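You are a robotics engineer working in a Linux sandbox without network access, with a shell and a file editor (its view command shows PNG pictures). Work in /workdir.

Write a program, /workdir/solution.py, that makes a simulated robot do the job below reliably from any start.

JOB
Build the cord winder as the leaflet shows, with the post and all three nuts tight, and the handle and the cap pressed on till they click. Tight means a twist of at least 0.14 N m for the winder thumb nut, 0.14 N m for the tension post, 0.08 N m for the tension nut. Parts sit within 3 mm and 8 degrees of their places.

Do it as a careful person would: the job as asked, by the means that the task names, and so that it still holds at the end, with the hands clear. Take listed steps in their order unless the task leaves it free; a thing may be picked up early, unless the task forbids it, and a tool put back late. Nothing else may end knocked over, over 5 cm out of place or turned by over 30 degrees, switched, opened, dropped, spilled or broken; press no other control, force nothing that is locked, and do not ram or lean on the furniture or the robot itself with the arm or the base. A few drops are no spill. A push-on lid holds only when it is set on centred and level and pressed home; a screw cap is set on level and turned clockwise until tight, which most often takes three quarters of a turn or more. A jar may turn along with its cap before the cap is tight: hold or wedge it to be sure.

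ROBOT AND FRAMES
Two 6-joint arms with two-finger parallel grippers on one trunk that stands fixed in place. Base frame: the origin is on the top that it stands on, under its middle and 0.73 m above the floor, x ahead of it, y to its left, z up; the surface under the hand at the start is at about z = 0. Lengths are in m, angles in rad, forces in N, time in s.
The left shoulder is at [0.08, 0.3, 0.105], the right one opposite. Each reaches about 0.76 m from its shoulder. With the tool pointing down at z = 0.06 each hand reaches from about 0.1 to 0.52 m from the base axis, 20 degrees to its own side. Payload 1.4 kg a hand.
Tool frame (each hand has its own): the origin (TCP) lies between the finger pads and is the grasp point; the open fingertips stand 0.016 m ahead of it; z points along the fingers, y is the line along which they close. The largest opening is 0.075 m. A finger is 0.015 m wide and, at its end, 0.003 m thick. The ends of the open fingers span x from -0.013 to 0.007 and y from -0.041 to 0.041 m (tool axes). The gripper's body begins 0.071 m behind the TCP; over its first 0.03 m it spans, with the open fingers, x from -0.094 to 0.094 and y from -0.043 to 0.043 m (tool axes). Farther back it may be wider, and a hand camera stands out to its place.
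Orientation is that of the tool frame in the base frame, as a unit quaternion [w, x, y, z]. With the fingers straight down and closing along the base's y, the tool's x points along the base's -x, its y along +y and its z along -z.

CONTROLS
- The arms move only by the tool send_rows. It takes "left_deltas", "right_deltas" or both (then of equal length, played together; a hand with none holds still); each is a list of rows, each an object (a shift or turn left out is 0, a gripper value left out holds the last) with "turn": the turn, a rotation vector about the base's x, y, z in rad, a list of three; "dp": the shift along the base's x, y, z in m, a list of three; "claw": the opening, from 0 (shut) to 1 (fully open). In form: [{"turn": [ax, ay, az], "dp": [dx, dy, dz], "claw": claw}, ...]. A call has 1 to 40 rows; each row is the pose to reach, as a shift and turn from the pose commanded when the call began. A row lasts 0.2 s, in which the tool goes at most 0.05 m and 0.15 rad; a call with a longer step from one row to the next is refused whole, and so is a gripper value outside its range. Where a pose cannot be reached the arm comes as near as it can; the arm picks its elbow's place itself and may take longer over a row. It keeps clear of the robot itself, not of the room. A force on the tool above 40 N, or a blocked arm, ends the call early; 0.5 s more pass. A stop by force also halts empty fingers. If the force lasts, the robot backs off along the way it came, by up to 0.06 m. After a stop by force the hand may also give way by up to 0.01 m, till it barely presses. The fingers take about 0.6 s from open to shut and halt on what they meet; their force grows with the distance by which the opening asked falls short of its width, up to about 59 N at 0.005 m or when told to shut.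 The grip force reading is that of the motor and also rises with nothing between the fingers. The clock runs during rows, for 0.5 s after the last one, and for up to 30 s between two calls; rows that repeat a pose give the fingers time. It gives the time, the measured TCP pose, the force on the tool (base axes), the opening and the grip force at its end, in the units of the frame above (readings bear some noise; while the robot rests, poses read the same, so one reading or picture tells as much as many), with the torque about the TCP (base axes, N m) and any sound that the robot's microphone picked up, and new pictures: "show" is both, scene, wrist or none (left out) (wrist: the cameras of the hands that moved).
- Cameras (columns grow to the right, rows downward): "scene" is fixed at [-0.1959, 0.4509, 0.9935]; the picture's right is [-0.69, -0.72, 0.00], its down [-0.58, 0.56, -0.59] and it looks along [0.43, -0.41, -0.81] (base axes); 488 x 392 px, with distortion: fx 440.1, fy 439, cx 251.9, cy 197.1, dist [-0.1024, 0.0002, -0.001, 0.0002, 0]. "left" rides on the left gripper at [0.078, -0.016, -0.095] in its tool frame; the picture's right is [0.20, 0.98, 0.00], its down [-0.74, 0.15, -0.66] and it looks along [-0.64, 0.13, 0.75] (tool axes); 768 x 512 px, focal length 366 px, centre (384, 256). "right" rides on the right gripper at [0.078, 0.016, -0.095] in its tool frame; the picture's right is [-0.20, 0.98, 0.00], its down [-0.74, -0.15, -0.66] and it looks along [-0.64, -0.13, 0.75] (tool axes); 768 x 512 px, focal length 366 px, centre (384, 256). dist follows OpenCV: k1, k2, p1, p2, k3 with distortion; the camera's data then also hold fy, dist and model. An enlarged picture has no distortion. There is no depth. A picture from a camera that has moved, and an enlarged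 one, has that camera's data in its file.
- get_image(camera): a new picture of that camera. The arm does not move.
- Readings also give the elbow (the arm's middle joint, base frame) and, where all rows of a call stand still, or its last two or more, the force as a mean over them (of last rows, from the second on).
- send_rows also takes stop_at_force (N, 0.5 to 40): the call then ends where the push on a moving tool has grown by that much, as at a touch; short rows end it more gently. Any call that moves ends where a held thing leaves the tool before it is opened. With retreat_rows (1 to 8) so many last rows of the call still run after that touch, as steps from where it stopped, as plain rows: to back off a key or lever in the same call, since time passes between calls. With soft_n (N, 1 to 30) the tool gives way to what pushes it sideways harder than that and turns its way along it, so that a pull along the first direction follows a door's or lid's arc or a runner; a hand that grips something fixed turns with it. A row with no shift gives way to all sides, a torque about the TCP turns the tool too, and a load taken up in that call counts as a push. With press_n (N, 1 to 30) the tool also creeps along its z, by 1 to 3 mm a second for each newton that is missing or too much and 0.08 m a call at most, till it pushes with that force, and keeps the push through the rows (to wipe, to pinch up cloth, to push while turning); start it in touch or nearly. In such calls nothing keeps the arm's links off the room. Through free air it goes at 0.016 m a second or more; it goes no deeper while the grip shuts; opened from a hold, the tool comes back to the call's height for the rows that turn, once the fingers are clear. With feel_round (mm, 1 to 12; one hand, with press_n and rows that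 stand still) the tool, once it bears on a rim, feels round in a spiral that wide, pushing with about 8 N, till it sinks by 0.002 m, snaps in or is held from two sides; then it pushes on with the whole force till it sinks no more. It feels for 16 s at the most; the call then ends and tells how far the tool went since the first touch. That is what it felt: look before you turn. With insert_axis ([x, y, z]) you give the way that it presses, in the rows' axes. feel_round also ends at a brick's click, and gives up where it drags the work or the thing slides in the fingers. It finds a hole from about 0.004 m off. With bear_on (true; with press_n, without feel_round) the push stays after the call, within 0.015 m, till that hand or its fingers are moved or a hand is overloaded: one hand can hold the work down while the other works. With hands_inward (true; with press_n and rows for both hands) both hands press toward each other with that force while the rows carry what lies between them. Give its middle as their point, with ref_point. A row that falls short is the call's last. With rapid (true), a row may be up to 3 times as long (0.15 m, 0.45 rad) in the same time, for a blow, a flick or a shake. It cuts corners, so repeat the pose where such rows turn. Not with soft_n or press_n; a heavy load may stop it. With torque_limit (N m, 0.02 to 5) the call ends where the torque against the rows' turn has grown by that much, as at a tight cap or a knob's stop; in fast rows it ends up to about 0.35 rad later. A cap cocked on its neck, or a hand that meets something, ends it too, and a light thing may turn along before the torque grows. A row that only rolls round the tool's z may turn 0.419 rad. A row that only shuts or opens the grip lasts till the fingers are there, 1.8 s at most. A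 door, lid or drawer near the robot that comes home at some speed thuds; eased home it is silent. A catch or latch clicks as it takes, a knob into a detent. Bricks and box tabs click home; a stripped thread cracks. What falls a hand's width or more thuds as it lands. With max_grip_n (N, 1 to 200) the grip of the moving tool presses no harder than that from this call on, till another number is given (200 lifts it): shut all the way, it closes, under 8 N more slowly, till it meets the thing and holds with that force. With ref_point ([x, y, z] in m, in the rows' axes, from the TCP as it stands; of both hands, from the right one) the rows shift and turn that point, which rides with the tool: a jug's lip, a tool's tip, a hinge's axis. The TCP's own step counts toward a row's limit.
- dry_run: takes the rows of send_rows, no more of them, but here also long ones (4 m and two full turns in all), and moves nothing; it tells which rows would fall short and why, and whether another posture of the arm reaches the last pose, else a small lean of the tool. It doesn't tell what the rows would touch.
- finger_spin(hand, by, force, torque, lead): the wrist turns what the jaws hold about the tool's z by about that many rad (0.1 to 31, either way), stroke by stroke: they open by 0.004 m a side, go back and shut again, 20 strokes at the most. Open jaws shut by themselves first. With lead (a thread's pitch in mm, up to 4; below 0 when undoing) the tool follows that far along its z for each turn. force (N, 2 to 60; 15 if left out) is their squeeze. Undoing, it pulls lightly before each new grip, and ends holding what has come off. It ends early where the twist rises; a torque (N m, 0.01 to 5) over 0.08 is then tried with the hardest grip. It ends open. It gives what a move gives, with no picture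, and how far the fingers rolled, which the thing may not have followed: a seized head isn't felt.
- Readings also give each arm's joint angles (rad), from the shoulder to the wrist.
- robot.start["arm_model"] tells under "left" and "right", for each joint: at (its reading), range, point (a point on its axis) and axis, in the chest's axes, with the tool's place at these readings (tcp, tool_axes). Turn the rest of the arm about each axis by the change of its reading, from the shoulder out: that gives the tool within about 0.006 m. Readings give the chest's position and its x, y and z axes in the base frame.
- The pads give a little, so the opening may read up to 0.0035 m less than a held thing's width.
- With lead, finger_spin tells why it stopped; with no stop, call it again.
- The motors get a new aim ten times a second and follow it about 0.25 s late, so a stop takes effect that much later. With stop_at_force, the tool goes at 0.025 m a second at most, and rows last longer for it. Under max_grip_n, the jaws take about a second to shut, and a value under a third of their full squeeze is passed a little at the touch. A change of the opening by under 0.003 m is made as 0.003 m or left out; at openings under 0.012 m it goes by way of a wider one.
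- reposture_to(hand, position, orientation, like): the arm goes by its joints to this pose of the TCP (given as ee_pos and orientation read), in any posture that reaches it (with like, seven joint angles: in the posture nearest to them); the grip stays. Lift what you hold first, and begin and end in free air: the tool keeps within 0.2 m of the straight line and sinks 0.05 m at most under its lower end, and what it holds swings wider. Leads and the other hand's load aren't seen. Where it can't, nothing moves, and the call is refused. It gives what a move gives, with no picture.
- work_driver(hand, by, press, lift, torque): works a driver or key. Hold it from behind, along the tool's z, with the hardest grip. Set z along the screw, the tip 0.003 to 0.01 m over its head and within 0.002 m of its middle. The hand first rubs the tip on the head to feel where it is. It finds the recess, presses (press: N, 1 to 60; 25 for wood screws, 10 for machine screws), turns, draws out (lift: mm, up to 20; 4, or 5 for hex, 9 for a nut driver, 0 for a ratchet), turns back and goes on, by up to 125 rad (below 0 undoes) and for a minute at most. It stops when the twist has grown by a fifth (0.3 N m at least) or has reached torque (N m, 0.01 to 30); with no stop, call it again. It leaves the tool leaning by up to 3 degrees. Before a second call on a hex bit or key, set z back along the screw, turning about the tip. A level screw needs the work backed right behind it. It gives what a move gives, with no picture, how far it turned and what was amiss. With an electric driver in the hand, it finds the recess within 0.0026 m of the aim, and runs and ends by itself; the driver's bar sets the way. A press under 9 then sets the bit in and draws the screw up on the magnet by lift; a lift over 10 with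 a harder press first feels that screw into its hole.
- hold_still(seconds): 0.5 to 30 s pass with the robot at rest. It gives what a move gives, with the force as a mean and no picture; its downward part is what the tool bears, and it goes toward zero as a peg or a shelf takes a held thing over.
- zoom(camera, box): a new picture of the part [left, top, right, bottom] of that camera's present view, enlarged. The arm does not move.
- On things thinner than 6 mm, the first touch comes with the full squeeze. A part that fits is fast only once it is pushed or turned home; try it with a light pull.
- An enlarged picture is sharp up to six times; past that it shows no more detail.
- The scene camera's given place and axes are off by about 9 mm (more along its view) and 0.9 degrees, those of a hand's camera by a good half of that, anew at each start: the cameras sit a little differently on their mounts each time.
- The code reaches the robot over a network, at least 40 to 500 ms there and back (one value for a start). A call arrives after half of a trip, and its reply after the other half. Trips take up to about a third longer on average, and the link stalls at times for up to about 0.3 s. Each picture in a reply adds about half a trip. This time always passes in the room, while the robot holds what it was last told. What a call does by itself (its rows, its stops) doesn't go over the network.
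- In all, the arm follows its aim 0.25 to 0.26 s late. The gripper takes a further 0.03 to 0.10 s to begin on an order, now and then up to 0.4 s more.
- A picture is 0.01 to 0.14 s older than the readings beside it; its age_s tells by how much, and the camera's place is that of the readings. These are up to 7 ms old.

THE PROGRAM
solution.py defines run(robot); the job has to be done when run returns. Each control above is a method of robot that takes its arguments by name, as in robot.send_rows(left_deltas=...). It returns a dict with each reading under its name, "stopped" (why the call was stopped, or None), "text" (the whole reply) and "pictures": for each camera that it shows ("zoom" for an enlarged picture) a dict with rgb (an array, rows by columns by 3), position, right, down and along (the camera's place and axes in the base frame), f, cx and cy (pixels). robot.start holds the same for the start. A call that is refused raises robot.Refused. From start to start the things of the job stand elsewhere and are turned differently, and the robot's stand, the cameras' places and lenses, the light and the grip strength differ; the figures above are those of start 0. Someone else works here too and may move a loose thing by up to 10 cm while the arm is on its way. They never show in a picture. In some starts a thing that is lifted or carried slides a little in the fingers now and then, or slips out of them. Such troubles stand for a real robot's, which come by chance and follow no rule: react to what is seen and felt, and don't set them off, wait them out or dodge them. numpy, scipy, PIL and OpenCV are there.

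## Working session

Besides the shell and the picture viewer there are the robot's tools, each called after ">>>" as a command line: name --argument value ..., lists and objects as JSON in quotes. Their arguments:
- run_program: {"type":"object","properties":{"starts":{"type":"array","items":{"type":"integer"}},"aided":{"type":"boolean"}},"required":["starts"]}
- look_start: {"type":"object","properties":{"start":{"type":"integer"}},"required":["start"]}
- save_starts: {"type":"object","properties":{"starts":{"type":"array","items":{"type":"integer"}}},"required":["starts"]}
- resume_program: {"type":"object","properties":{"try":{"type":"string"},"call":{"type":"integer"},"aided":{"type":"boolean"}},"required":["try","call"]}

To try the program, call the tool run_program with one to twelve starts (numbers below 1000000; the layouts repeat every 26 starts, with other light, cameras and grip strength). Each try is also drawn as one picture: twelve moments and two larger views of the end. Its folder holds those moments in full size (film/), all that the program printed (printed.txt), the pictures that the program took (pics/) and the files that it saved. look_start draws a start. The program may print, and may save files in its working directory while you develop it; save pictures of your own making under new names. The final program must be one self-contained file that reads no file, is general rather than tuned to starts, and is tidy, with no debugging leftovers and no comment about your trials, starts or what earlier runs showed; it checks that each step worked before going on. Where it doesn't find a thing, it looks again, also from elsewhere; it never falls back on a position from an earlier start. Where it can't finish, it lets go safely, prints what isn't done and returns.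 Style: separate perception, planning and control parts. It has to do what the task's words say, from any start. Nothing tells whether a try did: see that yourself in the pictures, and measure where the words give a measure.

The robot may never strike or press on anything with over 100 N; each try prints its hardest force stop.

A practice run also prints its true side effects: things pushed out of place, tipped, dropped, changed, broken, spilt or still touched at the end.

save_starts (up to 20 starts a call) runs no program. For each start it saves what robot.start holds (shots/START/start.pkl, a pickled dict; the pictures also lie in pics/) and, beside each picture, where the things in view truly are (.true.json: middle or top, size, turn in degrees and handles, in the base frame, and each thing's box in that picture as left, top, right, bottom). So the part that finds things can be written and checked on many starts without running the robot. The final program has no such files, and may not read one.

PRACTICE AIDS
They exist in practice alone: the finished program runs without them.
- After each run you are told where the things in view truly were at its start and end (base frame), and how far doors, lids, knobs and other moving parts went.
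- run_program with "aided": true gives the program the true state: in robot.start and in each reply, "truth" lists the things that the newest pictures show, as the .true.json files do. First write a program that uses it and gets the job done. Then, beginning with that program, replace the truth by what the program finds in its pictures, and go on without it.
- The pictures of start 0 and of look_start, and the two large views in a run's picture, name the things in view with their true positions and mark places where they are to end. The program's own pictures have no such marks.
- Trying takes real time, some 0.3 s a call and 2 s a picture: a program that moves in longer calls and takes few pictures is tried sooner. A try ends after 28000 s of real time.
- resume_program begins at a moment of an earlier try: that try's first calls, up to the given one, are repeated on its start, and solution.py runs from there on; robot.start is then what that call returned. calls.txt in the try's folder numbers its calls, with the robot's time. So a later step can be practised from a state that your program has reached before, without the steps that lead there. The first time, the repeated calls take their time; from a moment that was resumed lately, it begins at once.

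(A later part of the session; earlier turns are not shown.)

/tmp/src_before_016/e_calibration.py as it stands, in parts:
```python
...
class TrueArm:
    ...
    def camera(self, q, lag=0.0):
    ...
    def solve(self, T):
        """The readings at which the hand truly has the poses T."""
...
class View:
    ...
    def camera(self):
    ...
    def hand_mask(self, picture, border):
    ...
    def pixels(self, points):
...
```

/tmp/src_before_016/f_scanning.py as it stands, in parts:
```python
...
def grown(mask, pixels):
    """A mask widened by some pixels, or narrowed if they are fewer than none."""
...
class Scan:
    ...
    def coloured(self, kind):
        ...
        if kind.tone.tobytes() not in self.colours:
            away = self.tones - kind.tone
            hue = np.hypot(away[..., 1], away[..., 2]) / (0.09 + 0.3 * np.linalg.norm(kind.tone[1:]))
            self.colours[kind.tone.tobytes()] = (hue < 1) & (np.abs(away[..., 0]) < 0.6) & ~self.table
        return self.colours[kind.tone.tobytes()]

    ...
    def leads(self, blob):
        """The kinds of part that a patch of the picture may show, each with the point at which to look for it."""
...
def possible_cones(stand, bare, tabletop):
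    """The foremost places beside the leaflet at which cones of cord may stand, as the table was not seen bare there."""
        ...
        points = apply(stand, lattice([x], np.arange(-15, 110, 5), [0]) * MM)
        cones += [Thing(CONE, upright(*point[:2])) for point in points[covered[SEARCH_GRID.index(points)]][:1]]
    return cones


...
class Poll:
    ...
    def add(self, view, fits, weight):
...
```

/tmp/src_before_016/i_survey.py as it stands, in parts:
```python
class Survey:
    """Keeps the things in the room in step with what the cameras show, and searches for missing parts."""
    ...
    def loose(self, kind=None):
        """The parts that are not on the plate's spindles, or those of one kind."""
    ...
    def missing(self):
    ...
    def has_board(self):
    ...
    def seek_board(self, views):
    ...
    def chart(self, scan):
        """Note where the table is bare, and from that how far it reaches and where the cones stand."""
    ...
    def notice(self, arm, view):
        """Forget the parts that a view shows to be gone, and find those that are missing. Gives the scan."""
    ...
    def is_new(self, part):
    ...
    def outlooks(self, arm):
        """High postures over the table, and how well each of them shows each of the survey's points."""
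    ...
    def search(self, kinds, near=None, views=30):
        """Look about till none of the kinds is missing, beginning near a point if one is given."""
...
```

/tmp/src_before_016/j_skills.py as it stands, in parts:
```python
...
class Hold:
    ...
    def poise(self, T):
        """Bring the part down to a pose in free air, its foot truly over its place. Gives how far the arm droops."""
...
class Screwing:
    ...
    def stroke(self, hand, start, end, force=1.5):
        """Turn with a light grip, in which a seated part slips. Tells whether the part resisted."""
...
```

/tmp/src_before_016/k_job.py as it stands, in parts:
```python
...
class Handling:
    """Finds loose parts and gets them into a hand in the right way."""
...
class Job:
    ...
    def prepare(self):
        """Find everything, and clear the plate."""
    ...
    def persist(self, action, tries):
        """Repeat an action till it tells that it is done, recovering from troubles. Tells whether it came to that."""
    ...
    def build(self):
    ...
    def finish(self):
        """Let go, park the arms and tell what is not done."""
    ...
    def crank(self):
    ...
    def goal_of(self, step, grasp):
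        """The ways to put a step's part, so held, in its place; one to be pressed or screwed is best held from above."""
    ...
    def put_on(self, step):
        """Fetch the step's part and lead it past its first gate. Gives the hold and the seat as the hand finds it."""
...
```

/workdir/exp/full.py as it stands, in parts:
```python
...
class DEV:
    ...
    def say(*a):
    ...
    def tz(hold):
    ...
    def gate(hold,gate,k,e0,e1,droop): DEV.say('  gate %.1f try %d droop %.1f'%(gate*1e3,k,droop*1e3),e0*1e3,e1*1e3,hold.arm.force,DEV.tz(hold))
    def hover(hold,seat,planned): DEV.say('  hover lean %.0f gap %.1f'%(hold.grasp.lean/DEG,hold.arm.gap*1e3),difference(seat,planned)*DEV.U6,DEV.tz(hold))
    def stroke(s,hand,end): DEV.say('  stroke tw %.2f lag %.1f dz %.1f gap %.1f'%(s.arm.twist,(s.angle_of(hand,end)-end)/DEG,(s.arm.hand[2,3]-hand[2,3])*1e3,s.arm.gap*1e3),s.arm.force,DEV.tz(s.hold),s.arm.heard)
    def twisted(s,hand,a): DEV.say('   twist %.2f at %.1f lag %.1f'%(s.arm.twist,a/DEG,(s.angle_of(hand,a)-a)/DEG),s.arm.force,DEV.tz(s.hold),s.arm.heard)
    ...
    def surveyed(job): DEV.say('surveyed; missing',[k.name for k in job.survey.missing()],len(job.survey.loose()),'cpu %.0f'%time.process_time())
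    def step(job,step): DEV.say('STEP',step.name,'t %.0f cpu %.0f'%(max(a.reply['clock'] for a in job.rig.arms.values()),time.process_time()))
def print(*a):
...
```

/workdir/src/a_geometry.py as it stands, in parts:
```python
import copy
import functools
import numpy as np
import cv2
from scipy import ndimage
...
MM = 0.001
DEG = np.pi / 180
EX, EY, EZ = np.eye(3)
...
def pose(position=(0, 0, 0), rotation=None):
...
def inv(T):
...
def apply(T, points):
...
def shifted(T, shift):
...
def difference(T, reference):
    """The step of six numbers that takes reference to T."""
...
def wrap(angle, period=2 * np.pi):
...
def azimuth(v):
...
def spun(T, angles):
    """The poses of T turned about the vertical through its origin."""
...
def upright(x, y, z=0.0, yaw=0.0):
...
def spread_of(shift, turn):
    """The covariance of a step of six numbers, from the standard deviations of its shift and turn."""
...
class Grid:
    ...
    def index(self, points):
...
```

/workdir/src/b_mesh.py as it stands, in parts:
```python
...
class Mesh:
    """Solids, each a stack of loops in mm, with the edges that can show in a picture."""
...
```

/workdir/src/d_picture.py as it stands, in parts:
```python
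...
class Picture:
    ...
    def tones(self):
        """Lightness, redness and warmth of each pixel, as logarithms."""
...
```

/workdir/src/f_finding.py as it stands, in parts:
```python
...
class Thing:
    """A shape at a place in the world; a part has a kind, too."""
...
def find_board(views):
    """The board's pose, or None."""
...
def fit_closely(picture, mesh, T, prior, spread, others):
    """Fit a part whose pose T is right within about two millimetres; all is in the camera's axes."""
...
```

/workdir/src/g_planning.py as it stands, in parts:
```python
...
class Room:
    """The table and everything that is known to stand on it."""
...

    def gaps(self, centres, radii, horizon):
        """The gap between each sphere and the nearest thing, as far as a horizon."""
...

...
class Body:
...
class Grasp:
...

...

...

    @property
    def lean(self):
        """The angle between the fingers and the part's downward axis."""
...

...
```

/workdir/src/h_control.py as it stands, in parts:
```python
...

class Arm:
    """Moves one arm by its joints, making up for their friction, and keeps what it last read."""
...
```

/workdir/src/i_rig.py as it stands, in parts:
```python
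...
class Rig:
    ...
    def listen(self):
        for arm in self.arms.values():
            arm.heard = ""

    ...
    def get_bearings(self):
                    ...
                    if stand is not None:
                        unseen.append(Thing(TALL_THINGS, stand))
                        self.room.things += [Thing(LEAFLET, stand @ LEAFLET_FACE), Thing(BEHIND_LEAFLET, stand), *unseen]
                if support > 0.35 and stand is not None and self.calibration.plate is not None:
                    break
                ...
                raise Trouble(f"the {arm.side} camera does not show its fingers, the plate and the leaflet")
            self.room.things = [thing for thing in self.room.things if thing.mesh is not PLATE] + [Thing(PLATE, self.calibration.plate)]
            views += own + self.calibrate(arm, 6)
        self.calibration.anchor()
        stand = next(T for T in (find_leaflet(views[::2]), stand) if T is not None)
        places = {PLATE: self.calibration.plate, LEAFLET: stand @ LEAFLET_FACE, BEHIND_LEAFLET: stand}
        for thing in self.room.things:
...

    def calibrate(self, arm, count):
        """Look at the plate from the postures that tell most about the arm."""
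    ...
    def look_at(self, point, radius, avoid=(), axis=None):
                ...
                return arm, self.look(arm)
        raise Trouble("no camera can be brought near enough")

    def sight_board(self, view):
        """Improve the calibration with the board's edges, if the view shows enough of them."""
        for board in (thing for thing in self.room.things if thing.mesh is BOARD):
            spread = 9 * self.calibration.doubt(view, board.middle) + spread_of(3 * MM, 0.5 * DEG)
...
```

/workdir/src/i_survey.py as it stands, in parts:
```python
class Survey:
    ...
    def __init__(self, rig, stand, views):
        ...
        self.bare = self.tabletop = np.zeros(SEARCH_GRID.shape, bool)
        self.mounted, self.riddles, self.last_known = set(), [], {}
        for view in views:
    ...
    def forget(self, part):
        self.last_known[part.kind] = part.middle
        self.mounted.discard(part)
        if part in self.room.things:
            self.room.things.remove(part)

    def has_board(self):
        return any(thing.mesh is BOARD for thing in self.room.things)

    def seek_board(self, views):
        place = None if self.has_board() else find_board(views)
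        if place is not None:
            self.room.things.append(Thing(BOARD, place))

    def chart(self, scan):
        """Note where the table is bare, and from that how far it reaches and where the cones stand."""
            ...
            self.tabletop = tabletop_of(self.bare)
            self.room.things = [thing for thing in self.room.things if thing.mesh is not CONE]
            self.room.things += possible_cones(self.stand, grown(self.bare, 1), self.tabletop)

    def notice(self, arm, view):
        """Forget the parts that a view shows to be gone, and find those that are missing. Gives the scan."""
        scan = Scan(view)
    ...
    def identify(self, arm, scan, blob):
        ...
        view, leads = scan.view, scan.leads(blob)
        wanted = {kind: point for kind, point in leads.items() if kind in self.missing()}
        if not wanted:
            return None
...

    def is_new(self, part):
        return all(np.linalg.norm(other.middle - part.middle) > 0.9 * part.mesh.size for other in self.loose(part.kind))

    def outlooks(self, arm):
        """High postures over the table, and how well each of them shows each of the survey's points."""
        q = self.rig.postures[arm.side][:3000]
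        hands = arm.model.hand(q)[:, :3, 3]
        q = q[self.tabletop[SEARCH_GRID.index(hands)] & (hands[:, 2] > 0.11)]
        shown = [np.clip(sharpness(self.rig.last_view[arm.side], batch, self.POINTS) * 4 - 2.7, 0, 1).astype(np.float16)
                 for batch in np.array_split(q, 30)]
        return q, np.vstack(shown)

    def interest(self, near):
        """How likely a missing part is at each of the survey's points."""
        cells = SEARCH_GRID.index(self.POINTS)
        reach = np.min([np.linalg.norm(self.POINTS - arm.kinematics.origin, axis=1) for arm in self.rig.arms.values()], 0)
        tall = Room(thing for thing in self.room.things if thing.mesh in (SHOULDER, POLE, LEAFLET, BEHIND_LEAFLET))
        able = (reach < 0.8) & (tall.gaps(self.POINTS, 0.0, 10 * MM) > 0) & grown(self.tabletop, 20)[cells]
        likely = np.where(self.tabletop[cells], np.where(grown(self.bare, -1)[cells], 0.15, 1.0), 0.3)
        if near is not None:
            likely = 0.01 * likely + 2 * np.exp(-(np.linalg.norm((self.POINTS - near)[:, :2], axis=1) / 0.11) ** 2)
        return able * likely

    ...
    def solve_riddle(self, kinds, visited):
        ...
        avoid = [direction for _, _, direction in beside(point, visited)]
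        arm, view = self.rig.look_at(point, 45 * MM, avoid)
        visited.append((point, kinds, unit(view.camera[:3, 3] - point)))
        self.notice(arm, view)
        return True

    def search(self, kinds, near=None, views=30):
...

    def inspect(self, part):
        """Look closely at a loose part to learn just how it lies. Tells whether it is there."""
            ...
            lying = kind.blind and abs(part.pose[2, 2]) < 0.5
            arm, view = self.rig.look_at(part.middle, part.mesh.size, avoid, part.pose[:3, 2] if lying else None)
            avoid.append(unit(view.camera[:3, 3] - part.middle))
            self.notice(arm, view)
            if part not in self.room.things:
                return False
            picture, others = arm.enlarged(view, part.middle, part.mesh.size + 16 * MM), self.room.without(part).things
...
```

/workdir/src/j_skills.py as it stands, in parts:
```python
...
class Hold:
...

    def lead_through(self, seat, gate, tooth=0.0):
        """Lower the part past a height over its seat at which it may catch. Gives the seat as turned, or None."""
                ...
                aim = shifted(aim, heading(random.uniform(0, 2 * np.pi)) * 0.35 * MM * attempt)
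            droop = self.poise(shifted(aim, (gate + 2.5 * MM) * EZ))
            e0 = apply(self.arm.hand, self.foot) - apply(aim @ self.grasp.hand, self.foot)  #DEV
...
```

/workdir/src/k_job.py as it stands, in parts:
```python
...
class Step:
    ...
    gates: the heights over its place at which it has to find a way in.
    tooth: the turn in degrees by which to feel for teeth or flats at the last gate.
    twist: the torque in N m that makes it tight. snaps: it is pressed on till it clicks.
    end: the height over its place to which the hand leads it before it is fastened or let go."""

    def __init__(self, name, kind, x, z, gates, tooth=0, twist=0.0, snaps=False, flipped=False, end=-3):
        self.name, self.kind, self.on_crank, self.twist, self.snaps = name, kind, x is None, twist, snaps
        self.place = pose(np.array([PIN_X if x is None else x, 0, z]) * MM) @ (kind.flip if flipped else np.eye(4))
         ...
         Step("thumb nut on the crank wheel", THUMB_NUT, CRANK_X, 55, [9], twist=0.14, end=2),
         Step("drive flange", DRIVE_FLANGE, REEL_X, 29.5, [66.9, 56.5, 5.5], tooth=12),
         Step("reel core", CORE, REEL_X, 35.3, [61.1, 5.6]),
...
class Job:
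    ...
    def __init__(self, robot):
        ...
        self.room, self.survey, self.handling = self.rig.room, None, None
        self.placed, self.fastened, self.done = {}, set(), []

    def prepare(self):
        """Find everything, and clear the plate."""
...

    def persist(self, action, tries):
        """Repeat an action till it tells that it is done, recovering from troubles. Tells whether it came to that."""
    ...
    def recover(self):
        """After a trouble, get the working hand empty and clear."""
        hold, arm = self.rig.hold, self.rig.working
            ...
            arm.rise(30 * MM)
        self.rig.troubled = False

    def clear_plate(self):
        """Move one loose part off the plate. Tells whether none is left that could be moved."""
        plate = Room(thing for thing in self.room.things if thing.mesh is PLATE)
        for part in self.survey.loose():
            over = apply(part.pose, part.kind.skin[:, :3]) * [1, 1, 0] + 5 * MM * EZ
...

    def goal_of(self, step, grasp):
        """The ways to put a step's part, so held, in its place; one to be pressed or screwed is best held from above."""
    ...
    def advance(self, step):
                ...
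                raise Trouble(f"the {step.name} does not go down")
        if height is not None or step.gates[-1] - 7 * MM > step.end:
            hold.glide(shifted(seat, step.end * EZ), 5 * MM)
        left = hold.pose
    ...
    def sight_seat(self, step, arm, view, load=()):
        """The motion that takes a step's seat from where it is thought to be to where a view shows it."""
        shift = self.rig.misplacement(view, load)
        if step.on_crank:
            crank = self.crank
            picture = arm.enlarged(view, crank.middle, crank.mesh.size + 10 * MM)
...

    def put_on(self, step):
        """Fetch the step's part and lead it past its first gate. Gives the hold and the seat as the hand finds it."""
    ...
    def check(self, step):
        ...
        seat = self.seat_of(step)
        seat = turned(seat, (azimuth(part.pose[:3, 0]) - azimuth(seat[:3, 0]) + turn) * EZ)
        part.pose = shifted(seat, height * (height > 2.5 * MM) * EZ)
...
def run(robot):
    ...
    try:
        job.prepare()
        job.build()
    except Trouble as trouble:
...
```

View /workdir/v/seen.png

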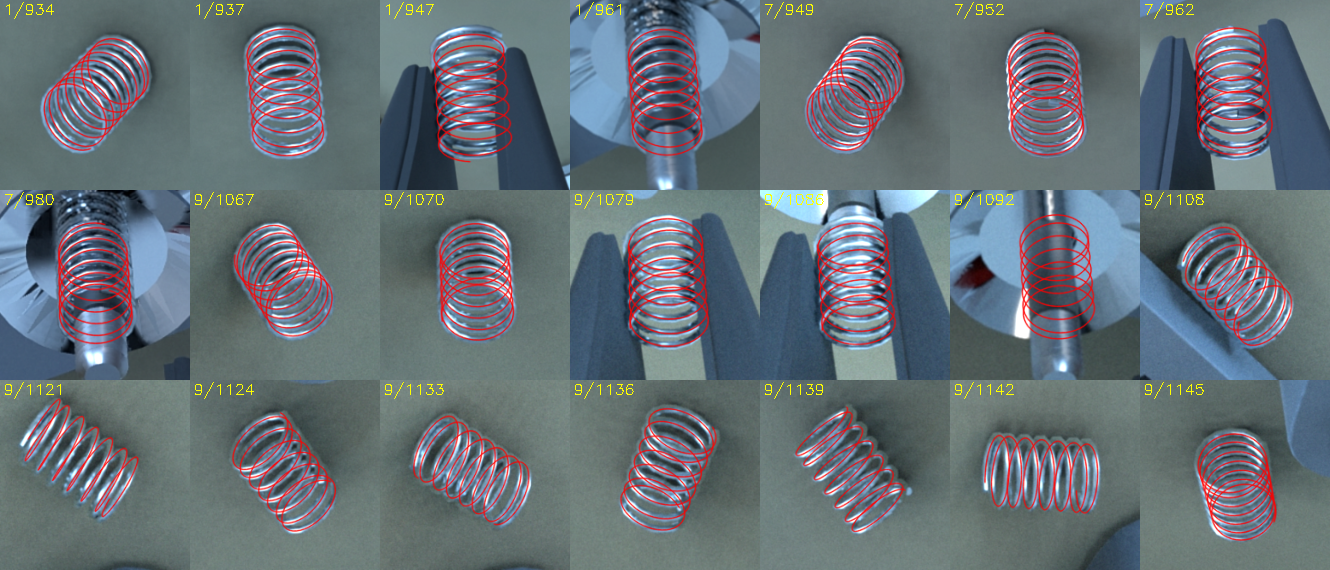

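```bash
cd /workdir && cat > tools/t16.py <<'EOF'
exec(open('/workdir/tools/rp.py').read())
HEX=Mesh(*PINION.mesh.solids[2:3])
for s in (0,1,2,4,7,8,9):
    R=Replay('014_start%d'%s)
    for n,kw in R.notes('load'):
        if kw['kind']!='drive flange': continue
        v=R.view(kw['view'],kw['errors']); th=R.things(n); pin=next(t for t in th if t.kind is PINION)
        tr=[t for t in R.calls[kw['view']][2].get('truth',[]) if 'pinion' in t['name']]
        print(s,n,v.pixels(pin.pose[:3,3]+0.015*EZ),[t['yaw'] for t in tr],'hand' if v.hand_mask(v.picture,0)[tuple(v.pixels(pin.pose[:3,3]+0.015*EZ).astype(int)[::-1])] else '')
    for n,kw in R.notes('check'):
        if kw['kind']!='reel pinion': continue
        v=R.view(kw['view'],kw['errors']); th=[t for t in R.things(n) if t.kind is not PINION]; pic=R.pic(n); T=kw['fit'][0]
        tr=[t['yaw'] for t in R.calls[kw['view']][2].get('truth',[]) if 'pinion' in t['name']]
        out=[]
        for a in (0,30):
            U=T@upright(0,0,0,a*DEG); f=fit_closely(pic,HEX,U,U,spread_of(0.2*MM,0.5*DEG),[(PINION.mesh,U),*v.hand_parts]); out.append('%.0f: %.2f'%((azimuth((v.camera@U)[:3,0])/DEG-tr[0])%60,f.support))
        print('   check',s,n,out)
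EOF
python tools/t16.py; W=430 C=3 python tools/pics.py 014_start7 seen $(python - <<'EOF'
exec(open('/workdir/tools/rp.py').read())
R=Replay('014_start7'); print(*[kw['view'] for t in ('load','check') for n,kw in R.notes(t) if kw['kind']=='drive flange'][:3])
EOF
)
```

```text
0 495 [389.5 122.5] [156.0] 
   check 0 181 ['59: 0.40', '29: 0.22']
1 409 [-417.6   30. ] [-107.0] 
1 433 [393.9 238.3] [-107.0] 
   check 1 127 ['59: 0.09', '29: 0.09']
2 583 [384.3 110.1] [-46.0] 
   check 2 148 ['0: 0.14', '30: 0.14']
   check 2 151 ['30: 0.21', '0: 0.17']
   check 2 155 ['30: 0.10', '0: 0.13']
   check 2 167 ['30: 0.12', '60: 0.21']
   check 2 170 ['60: 0.18', '30: 0.11']
   check 2 173 ['60: 0.18', '30: 0.13']
   check 2 184 ['60: 0.11', '30: 0.15']
   check 2 187 ['0: 0.15', '30: 0.11']
   check 2 190 ['60: 0.18', '30: 0.12']
   check 2 202 ['30: 0.11', '0: 0.31']
   check 2 205 ['0: 0.11', '30: 0.12']
   check 2 208 ['0: 0.21', '30: 0.13']
   check 2 220 ['30: 0.14', '60: 0.22']
   check 2 223 ['60: 0.12', '30: 0.13']
   check 2 226 ['30: 0.12', '60: 0.19']
   check 2 237 ['30: 0.13', '60: 0.19']
   check 2 240 ['30: 0.13', '0: 0.12']
   check 2 243 ['0: 0.24', '30: 0.12']
   check 2 255 ['30: 0.12', '60: 0.10']Traceback (most recent call last):
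  File "/workdir/tools/t16.py", line 9, in <module>
    print(s,n,v.pixels(pin.pose[:3,3]+0.015*EZ),[t['yaw'] for t in tr],'hand' if v.hand_mask(v.picture,0)[tuple(v.pixels(pin.pose[:3,3]+0.015*EZ).astype(int)[::-1])] else '')
                                                                                 ~~~~~~~~~~~~~~~~~~~~~~~~^^^^^^^^^^^^^^^^^^^^^^^^^^^^^^^^^^^^^^^^^^^^^^^^^^^^^^^^^^^^
IndexError: index 1276 is out of bounds for axis 1 with size 768
```

View /workdir/v/seen.png

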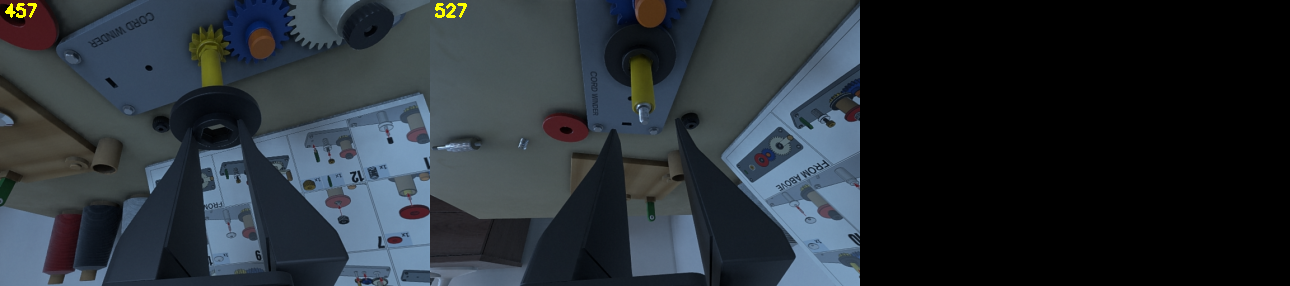

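```bash
cd /workdir && cat > /tmp/e5.py <<'EOF'
exec(open('/workdir/tools/ed.py').read())
edit('a_geometry.py',("import functools\n","import functools\nimport itertools\n"))
edit('f_scanning.py',(("            away = self.tones - kind.tone\n","        return self.colours"),'''            hues, hue = self.tones[..., 1:], kind.tone[1:]
            away = hues - np.clip(hues @ hue / (hue @ hue), 1, 1.3)[..., None] * hue
            alike = np.hypot(away[..., 0], away[..., 1]) < 0.09 + 0.3 * np.linalg.norm(hue)
            self.colours[kind.tone.tobytes()] = alike & (np.abs(self.tones[..., 0] - kind.tone[0]) < 0.6) & ~self.table
'''))
edit('g_planning.py',("    def gaps(self, centres","""    def of_shape(self, *meshes):
        return [thing for thing in self.things if thing.mesh in meshes]

    def put(self, mesh, *poses):
        \"\"\"Let the things of one shape be those at the given poses.\"\"\"
        self.things = [thing for thing in self.things if thing.mesh is not mesh] + [Thing(mesh, T) for T in poses]

    def gaps(self, centres"""))
edit('f_scanning.py',("        cones += [Thing(CONE, upright(*point[:2])) for","        cones += [upright(*point[:2]) for"))
edit('h_control.py',("class Arm:",'''class OutOfSight(Trouble):
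    """No camera can be brought near a place."""


class Arm:'''))
edit('i_rig.py',
(("        for arm in self.arms.values():\n            arm.reposture(self.PARKED)","        for arm in self.arms.values():\n            own = []"),"        views, stand = [], None\n"),
("""                        unseen.append(Thing(TALL_THINGS, stand))
                        self.room.things += [Thing(LEAFLET, stand @ LEAFLET_FACE), Thing(BEHIND_LEAFLET, stand), *unseen]
""","""                        self.put_leaflet(stand)
                        self.room.put(TALL_THINGS, stand)
                        self.room.put(LOW_THINGS, np.eye(4))
"""),
("            self.room.things = [thing for thing in self.room.things if thing.mesh is not PLATE] + [Thing(PLATE, self.calibration.plate)]\n","            self.room.put(PLATE, self.calibration.plate)\n"),
(("        places = {PLATE:","    def calibrate("),'''        self.put_leaflet(stand)
        self.room.put(PLATE, self.calibration.plate)
        self.room.put(TALL_THINGS)
        return stand, views

    def put_leaflet(self, stand):
        self.room.put(LEAFLET, stand @ LEAFLET_FACE)
        self.room.put(BEHIND_LEAFLET, stand)

'''),
('raise Trouble("no camera can','raise OutOfSight("no camera can'),
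("(thing for thing in self.room.things if thing.mesh is BOARD):","self.room.of_shape(BOARD):"))
edit('i_survey.py',
("self.mounted, self.riddles, self.last_known = set(), [], {}","self.mounted, self.riddles, self.last_known, self.just_gone = set(), [], {}, set()"),
("        self.mounted.discard(part)\n","        self.just_gone.add(part.kind)\n        self.mounted.discard(part)\n"),
(("    def has_board(self):","    def chart("),'''    def seek_board(self, views):
        place = None if self.room.of_shape(BOARD) else find_board(views)
        if place is not None:
            self.room.put(BOARD, place)

'''),
(("            self.room.things = [thing for thing in self.room.things if thing.mesh is not CONE]","\n    def notice("),"            self.room.put(CONE, *possible_cones(self.stand, grown(self.bare, 1), self.tabletop))\n"),
("        wanted = {kind: point for kind, point in leads.items() if kind in self.missing()}\n","        wanted = {kind: point for kind, point in leads.items() if kind in self.missing() and self.may_hold_part(point[None])[0]}\n"),
(("    def is_new(self, part):","    def outlooks("),'''    def is_new(self, part):
        """Whether a part is neither known already nor stuck in something else."""
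        others = Room(thing for thing in self.room.things if thing.kind or thing.mesh in (POLE, SHOULDER))
        stuck = np.mean(others.gaps(apply(part.pose, part.kind.skin[:, :3]), 0.0, MM) < -1.5 * MM) > 0.3
        return not stuck and all(np.linalg.norm(other.middle - part.middle) > 0.9 * part.mesh.size for other in self.loose(part.kind))

    def may_hold_part(self, points):
        """Which of the points lie on the open table and within reach."""
        reach = np.min([np.linalg.norm(points - arm.kinematics.origin, axis=1) for arm in self.rig.arms.values()], 0)
        tall = Room(self.room.of_shape(SHOULDER, POLE, LEAFLET, BEHIND_LEAFLET))
        return (reach < 0.8) & (tall.gaps(points, 0.0, MM) > 0) & grown(self.tabletop, 20)[SEARCH_GRID.index(points)]

'''),
(("        reach = np.min([np.linalg.norm(self.POINTS","        likely = np.where("),""),
("        return able * likely","        return self.may_hold_part(self.POINTS) * likely"),
("        arm, view = self.rig.look_at(point, 45 * MM, avoid)\n","""        try:
            arm, view = self.rig.look_at(point, 45 * MM, avoid)
        except OutOfSight:
            return False
"""),
("    def inspect(self, part):",'''    def track_down(self):
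        """Search near where they were for the parts that have lately gone."""
        while self.just_gone:
            kind = self.just_gone.pop()
            if kind in self.missing():
                self.search([kind], self.last_known[kind], 9)

    def inspect(self, part):'''),
("            arm, view = self.rig.look_at(part.middle, part.mesh.size, avoid, part.pose[:3, 2] if lying else None)\n","""            try:
                arm, view = self.rig.look_at(part.middle, part.mesh.size, avoid, part.pose[:3, 2] if lying else None)
            except OutOfSight:
                break
"""))
edit('j_skills.py',
("    def lead_through(self, seat",'''    def can_be_at(self, T):
        """Whether the hand can hold the part in a pose, with room to spare for the joints."""
        body = self.rig.body(self.arm)
        q = self.arm.model.solve(np.array([shifted(T, rise * EZ) for rise in (0, 6 * MM)]) @ self.grasp.hand)
        return body.reaches(q).all() and body.clearance(q).min() > -MM

    def line_up(self, T, wanted, period):
        """Turn the part at the pose T till it points in a wanted direction, give or take whole periods. Gives its pose."""
        least = wrap((wanted - azimuth(T[:3, 0])) * 2 * np.pi / period) * period / (2 * np.pi)
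        goal = next((each for each in spun(T, np.array([least, least - np.sign(least) * period])) if self.can_be_at(each)), T)
        for each in (T, goal):
            self.glide(shifted(each, 4 * MM * EZ), 8 * MM)
        self.poise(goal)

    def lead_through(self, seat'''.replace(" Gives its pose.","")),
("            droop = self.poise(shifted(aim","            if attempt and tooth and not self.can_be_at(shifted(aim, gate * EZ)):\n                continue\n            droop = self.poise(shifted(aim"))
edit('k_job.py',
("to feel for teeth or flats at the last gate.\n","to feel for teeth at the last gate. keyed: it has to line up with the pinion's flats.\n"),
("tooth=0, twist=0.0, snaps=False, flipped=False, end=-3):","tooth=0, keyed=False, twist=0.0, snaps=False, flipped=False, end=-3):"),
("self.on_crank, self.twist, self.snaps = name, kind, x is None, twist, snaps","self.on_crank, self.keyed, self.twist, self.snaps = name, kind, x is None, keyed, twist, snaps"),
("[66.9, 56.5, 5.5], tooth=12)","[66.9, 56.5], keyed=True, end=7)"),
("        self.placed, self.fastened, self.done = {}, set(), []\n","        self.placed, self.fastened, self.done = {}, set(), []\n        self.key_offsets = itertools.cycle(np.array([0, 30, 10, 40, -10, 20]) * DEG)\n"),
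(("    def prepare(self):","    def persist("),'''    def take_stock(self):
        """Find everything."""
        if self.survey is None:
            self.survey = Survey(self.rig, *self.rig.get_bearings())
            self.handling = Handling(self.rig, self.survey)
        self.survey.search(KIT)
        self.room.put(LOW_THINGS)
        DEV.surveyed(self)  #DEV
        return True

'''),
('"""After a trouble, get the working hand empty and clear."""','"""After a trouble, get the working hand empty and clear, and each arm\'s command known."""'),
("        self.rig.troubled = False\n","""        self.rig.troubled = False
        for arm in self.rig.arms.values():
            if arm.adrift:
                self.rig.use(arm)
                self.rig.park(arm)
"""),
("        plate = Room(thing for thing in self.room.things if thing.mesh is PLATE)\n","        self.survey.track_down()\n        plate = Room(self.room.of_shape(PLATE))\n"),
(("    @property\n    def crank(self):","    def goal_of("),'''    def built_in(self, kind):
        return next(part for part in self.placed.values() if part.kind is kind)

    def seat_of(self, step):
        return (self.built_in(CRANK).pose if step.on_crank else self.rig.calibration.plate) @ step.place

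'''),
("        if height is not None or step.gates[-1] - 7 * MM > step.end:\n","""        if step.keyed:
            flats = azimuth(self.built_in(PINION).pose[:3, 0]) + next(self.key_offsets)
            hold.line_up(shifted(seat, step.end * EZ), flats, step.kind.period)
            DEV.keyed(hold, flats)  #DEV
        elif height is not None or step.gates[-1] - 7 * MM > step.end:
"""),
(("        if step.on_crank:\n            crank = self.crank","    def put_on("),'''        if step.on_crank or step.keyed and load:
            wheel = self.built_in(CRANK if step.on_crank else PINION)
            picture = arm.enlarged(view, wheel.middle, wheel.mesh.size + 10 * MM)
            fit = fit_seated(view, picture, wheel.kind, shift @ wheel.pose, [*self.room.without(wheel).things, *load])
            DEV.say('  wheel', fit.support, fit.visible, difference(view.camera @ fit.pose, shift @ wheel.pose) * DEV.U6)  #DEV
            if fit.support > 0.35:
                seen = view.camera @ fit.pose
                wheel.pose = upright(*wheel.pose[:3, 3], azimuth((inv(shift) @ seen)[:3, 0]))
                if step.on_crank:
                    return shifted(shift, (apply(seen, step.place[:3, 3]) - apply(shift, before[:3, 3])) * [1, 1, 0])
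        return shift

'''),
("        shift = self.rig.misplacement(view, load)\n","        shift, before = self.rig.misplacement(view, load), self.seat_of(step)\n"),
("- azimuth(seat[:3, 0]) + turn) * EZ)","- azimuth(seat[:3, 0]) + turn * (not step.keyed)) * EZ)"),
(("    try:\n        job.prepare()",None),'''    if job.persist(job.take_stock, 5):
        job.build()
    job.finish()
'''))
s=open('/workdir/exp/full.py').read()
s=s.replace("    def stroke(s,","    def keyed(hold,flats): DEV.say('  keyed flats %.0f flange %.0f'%(flats/DEG%60,azimuth(hold.pose[:3,0])/DEG%60),DEV.tz(hold),'pinion',[t['yaw']%60 for t in hold.arm.reply.get('truth',[]) if 'pinion' in t['name']])\n    def stroke(s,")
open('/workdir/exp/full.py','w').write(s)
EOF
python /tmp/e5.py; sed -n '29,80p' exp/full.py | cut -c1-260; cat tools/useexp.sh; sed -n 1,30p tools/fake.py | cut -c1-200; python -m pyflakes --version
```

```text
    def step(job,step): DEV.say('STEP',step.name,'t %.0f cpu %.0f'%(max(a.reply['clock'] for a in job.rig.arms.values()),time.process_time()))
def print(*a):
    DEV.say('PRINT',*a)
    if not str(a[0]).startswith('Trying'): builtins.print(*a)
real_run=run
def run(robot):
    np.set_printoptions(suppress=True,linewidth=200); DEV.robot=dev.Recorder(robot); DEV.f=open('log.txt','w')
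    try: real_run(DEV.robot)
    except Exception: DEV.say('CRASH',traceback.format_exc()); traceback.print_exc(limit=-2)
    import resource; builtins.print('cpu %.0f mem %d'%(time.process_time(),resource.getrusage(0).ru_maxrss//1024))
#!/bin/bash
cat > /workdir/solution.py <<F
import sys; sys.path.insert(0,'/workdir/tools')
import dev; dev.one_thread(); dev.load_src(globals())
F
cat "$@" >> /workdir/solution.py
# offline check of the code path with a kinematic stand-in for the robot
exec(open('/workdir/tools/hdr.py').read()); exec(open('tools/surv.py').read())
cal,V,truth=load_cal(int(sys.argv[2])); st=pickle.load(open('shots/0/start.pkl','rb'))
class Fake:
    Refused=ValueError
    def __init__(s): s.start=st; s.k={sd:Kinematics(sd,st) for sd in('left','right')}; s.T={sd:k.forward(k.from_reply(st)) for sd,k in s.k.items()}; s.rows=0; s.gap=dict(left=.075,right=.075); s.calls
    def rep(s):
        r=dict(stopped=None,text='',clock=1); s.calls+=1
        for sd,k in s.k.items():
            q=k.inverse(s.T[sd]); assert k.margin(q)>0,q; a=np.zeros(7); a[k.REAL_JOINTS]=q*k.signs+k.ZERO; x,y,z,w=Rotation.from_matrix(s.T[sd][:3,:3]).as_quat()
            r.update({sd+'_joint angles':a,sd+'_orientation':[w,x,y,z],sd+'_ee_pos':s.T[sd][:3,3],sd+'_finger_gap':s.gap[sd],sd+'_contact_force':[0,0,0],sd+'_moment':[0,0,0]})
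        return r
    def reposture_to(s,hand,position,orientation): w,x,y,z=orientation; s.T[hand]=pose(position,Rotation.from_quat([x,y,z,w]).as_matrix()); return s.rep()
    def send_rows(s,**kw):
        for sd in s.k:
            rows=kw.get(sd+'_deltas')
            if rows:
                assert len(rows)<=40; T0=s.T[sd]; s.rows+=len(rows); s.gap[sd]=(rows[0]['claw'] or s.gap[sd]/.075*.6)*.075 if 'claw' in rows[0] else s.gap[sd]
                for r in rows:
                    T=nudged(T0,np.r_[r['dp'],r['turn']]); d=difference(T,s.T[sd]); assert np.linalg.norm(d[:3])<.05 and np.linalg.norm(d[3:])<.15,d; s.T[sd]=T
        return s.rep()
    def get_image(s,camera): return dict(pictures={camera:st['pictures'][camera]})
    def zoom(s,camera,box): return dict(pictures={'zoom':st['pictures'][camera]})
    def note(s,tag,**kw):
        if tag in('trouble','noview','end'): print(tag,kw)
exec(open('exp/common.py').read()); exec(open(sys.argv[1]).read())
F=Fake(); dev.Recorder=lambda r:r; os.getcwd=lambda:'start'+sys.argv[2]
fit_mount=lambda v:(v[0].arm.mount,.7)
def sight_plate(c,v):
    if c.plate is None: c.plate=cal.plate; c.state[:3]=cal.state[:3]
python3.13: No module named pyflakes
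```

```bash
cd /workdir && ls && wc -l src/*.py && cat tools/useexp.sh && cat exp/full.py && ls runs | tail -30
```

```text
exp
pics
runs
shots
solution.py
src
start0
tools
v
   253 src/a_geometry.py
   189 src/b_mesh.py
   188 src/c_models.py
   215 src/d_picture.py
   199 src/e_calibration.py
   338 src/f_finding.py
   210 src/f_scanning.py
   503 src/g_planning.py
   222 src/h_control.py
   172 src/i_rig.py
   195 src/i_survey.py
   288 src/j_skills.py
   375 src/k_job.py
  3347 total
#!/bin/bash
cat > /workdir/solution.py <<F
import sys; sys.path.insert(0,'/workdir/tools')
import dev; dev.one_thread(); dev.load_src(globals())
F
cat "$@" >> /workdir/solution.py
# development wrapper: logs to log.txt, prints little
import os,time,traceback,builtins,pickle
KN={'crank wheel':CRANK,'idler gear':IDLER,'reel pinion':PINION,'drive flange':DRIVE_FLANGE,'reel core':CORE,'top flange':TOP_FLANGE,'tension disc':DISC,'tension spring':SPRING,'cord guide':GUIDE,'winder thumb nut':THUMB_NUT,'idler cap':CAP,'crank handle':HANDLE,'tension post':POST,'tension nut':TENSION_NUT}
MESHES={n:m for n,m in globals().items() if isinstance(m,Mesh)}
def freeze(things): return [(t.kind.name if t.kind else next(n for n,m in MESHES.items() if m is t.mesh),np.float32(t.pose)) for t in things]
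class DEV:
    U6=np.array([1e3]*3+[1/DEG]*3); robot=None; f=None; job=None; pics=0
    def say(*a):
        if DEV.f: builtins.print('%4d'%(DEV.robot._n-1),*[np.round(x,2 if np.abs(x).max()<1 else 1) if isinstance(x,(float,np.floating,np.ndarray)) else x for x in a],file=DEV.f,flush=True)
    def view(rig,v): v.n=DEV.robot._n-1; DEV.robot.note('view',side=v.side,q=v.q,lag=v.lag,gap=v.gap,mount=v.arm.mount,errors=v.arm.errors.copy(),things=freeze(rig.room.things),plate=rig.calibration.plate)
    def note(tag,v,part=None,fit=None,**kw): DEV.robot.note(tag,view=v.n,errors=v.arm.errors.copy(),kind=part and part.kind.name,pose=part and part.pose,fit=fit and (fit.pose,fit.support,fit.visible),**kw)
    def true(arm,kind,near):
        c=[th for th in arm.reply.get('truth',[]) if KN.get(th['name']) is kind]
        return min(c,key=lambda th:np.linalg.norm(th['centre']-near)) if c else None
    def tz(hold):
        m=apply(hold.pose,hold.kind.mesh.centre); th=DEV.true(hold.arm,hold.kind,m)
        return '' if th is None else 'true z %.0f (est %.1f) tilt %d yaw %d'%(th['centre'][2]*1e3,m[2]*1e3,th['tilt'],th['yaw'])
    def gate(hold,gate,k,e0,e1,droop): DEV.say('  gate %.1f try %d droop %.1f'%(gate*1e3,k,droop*1e3),e0*1e3,e1*1e3,hold.arm.force,DEV.tz(hold))
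    def hover(hold,seat,planned): DEV.say('  hover lean %.0f gap %.1f'%(hold.grasp.lean/DEG,hold.arm.gap*1e3),difference(seat,planned)*DEV.U6,DEV.tz(hold))
    def keyed(hold,flats): DEV.say('  keyed flats %.0f flange %.0f'%(flats/DEG%60,azimuth(hold.pose[:3,0])/DEG%60),DEV.tz(hold),'pinion',[t['yaw']%60 for t in hold.arm.reply.get('truth',[]) if 'pinion' in t['name']])
    def stroke(s,hand,end): DEV.say('  stroke tw %.2f lag %.1f dz %.1f gap %.1f'%(s.arm.twist,(s.angle_of(hand,end)-end)/DEG,(s.arm.hand[2,3]-hand[2,3])*1e3,s.arm.gap*1e3),s.arm.force,DEV.tz(s.hold),s.arm.heard)
    def twisted(s,hand,a): DEV.say('   twist %.2f at %.1f lag %.1f'%(s.arm.twist,a/DEG,(s.angle_of(hand,a)-a)/DEG),s.arm.force,DEV.tz(s.hold),s.arm.heard)
    def found(scan,part,g,new):
        ok=scan.bears_out(part); f=DEV.fits[part.kind]; DEV.say('  found' if ok and new else '  reject',part.kind.name,part.middle*1e3,'tilt %.0f sup %.2f vis %.2f'%(tilt_of(part.pose)/DEG,f.support,f.visible),DEV.share,g.__name__[:4]); DEV.note('found',scan.view,part,f)
    def inspected(v,part,fits,poll):
        DEV.say(' inspect',part.kind.name,v.side,part.middle*1e3,' '.join('%.0f/z%.0f/%.2f/%.2f'%(tilt_of(v.camera@f.pose)/DEG,part.kind.bottom(v.camera@f.pose)*1e3,f.support,f.evidence/fits[0].evidence) for f in fits[:5]),'lead %.2f'%poll.result()[1] if poll.votes else 'none'); DEV.note('inspect',v,part,fits[0] if fits else None)
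    def checked(v,step,fit,miss,shown): DEV.say(' check sup %.2f vis %.2f'%(fit.support,fit.visible),miss*DEV.U6); DEV.note('check',v,Thing(step.kind.mesh,shown,step.kind),fit,step=step.name)
    def surveyed(job): DEV.say('surveyed; missing',[k.name for k in job.survey.missing()],len(job.survey.loose()),'cpu %.0f'%time.process_time())
    def step(job,step): DEV.say('STEP',step.name,'t %.0f cpu %.0f'%(max(a.reply['clock'] for a in job.rig.arms.values()),time.process_time()))
def print(*a):
    DEV.say('PRINT',*a)
    if not str(a[0]).startswith('Trying'): builtins.print(*a)
real_run=run
def run(robot):
    np.set_printoptions(suppress=True,linewidth=200); DEV.robot=dev.Recorder(robot); DEV.f=open('log.txt','w')
    try: real_run(DEV.robot)
    except Exception: DEV.say('CRASH',traceback.format_exc()); traceback.print_exc(limit=-2)
    import resource; builtins.print('cpu %.0f mem %d'%(time.process_time(),resource.getrusage(0).ru_maxrss//1024))
010_start4
010_start7
010_start9
011_start0
011_start10
011_start11
011_start2
011_start3
011_start4
011_start5
011_start7
012_start0
013_start0
013_start104
013_start130
013_start26
013_start52
013_start78
014_start0
014_start1
014_start2
014_start3
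014_start4
014_start5
014_start6
014_start7
014_start8
014_start9
015_start0
015_start1
```

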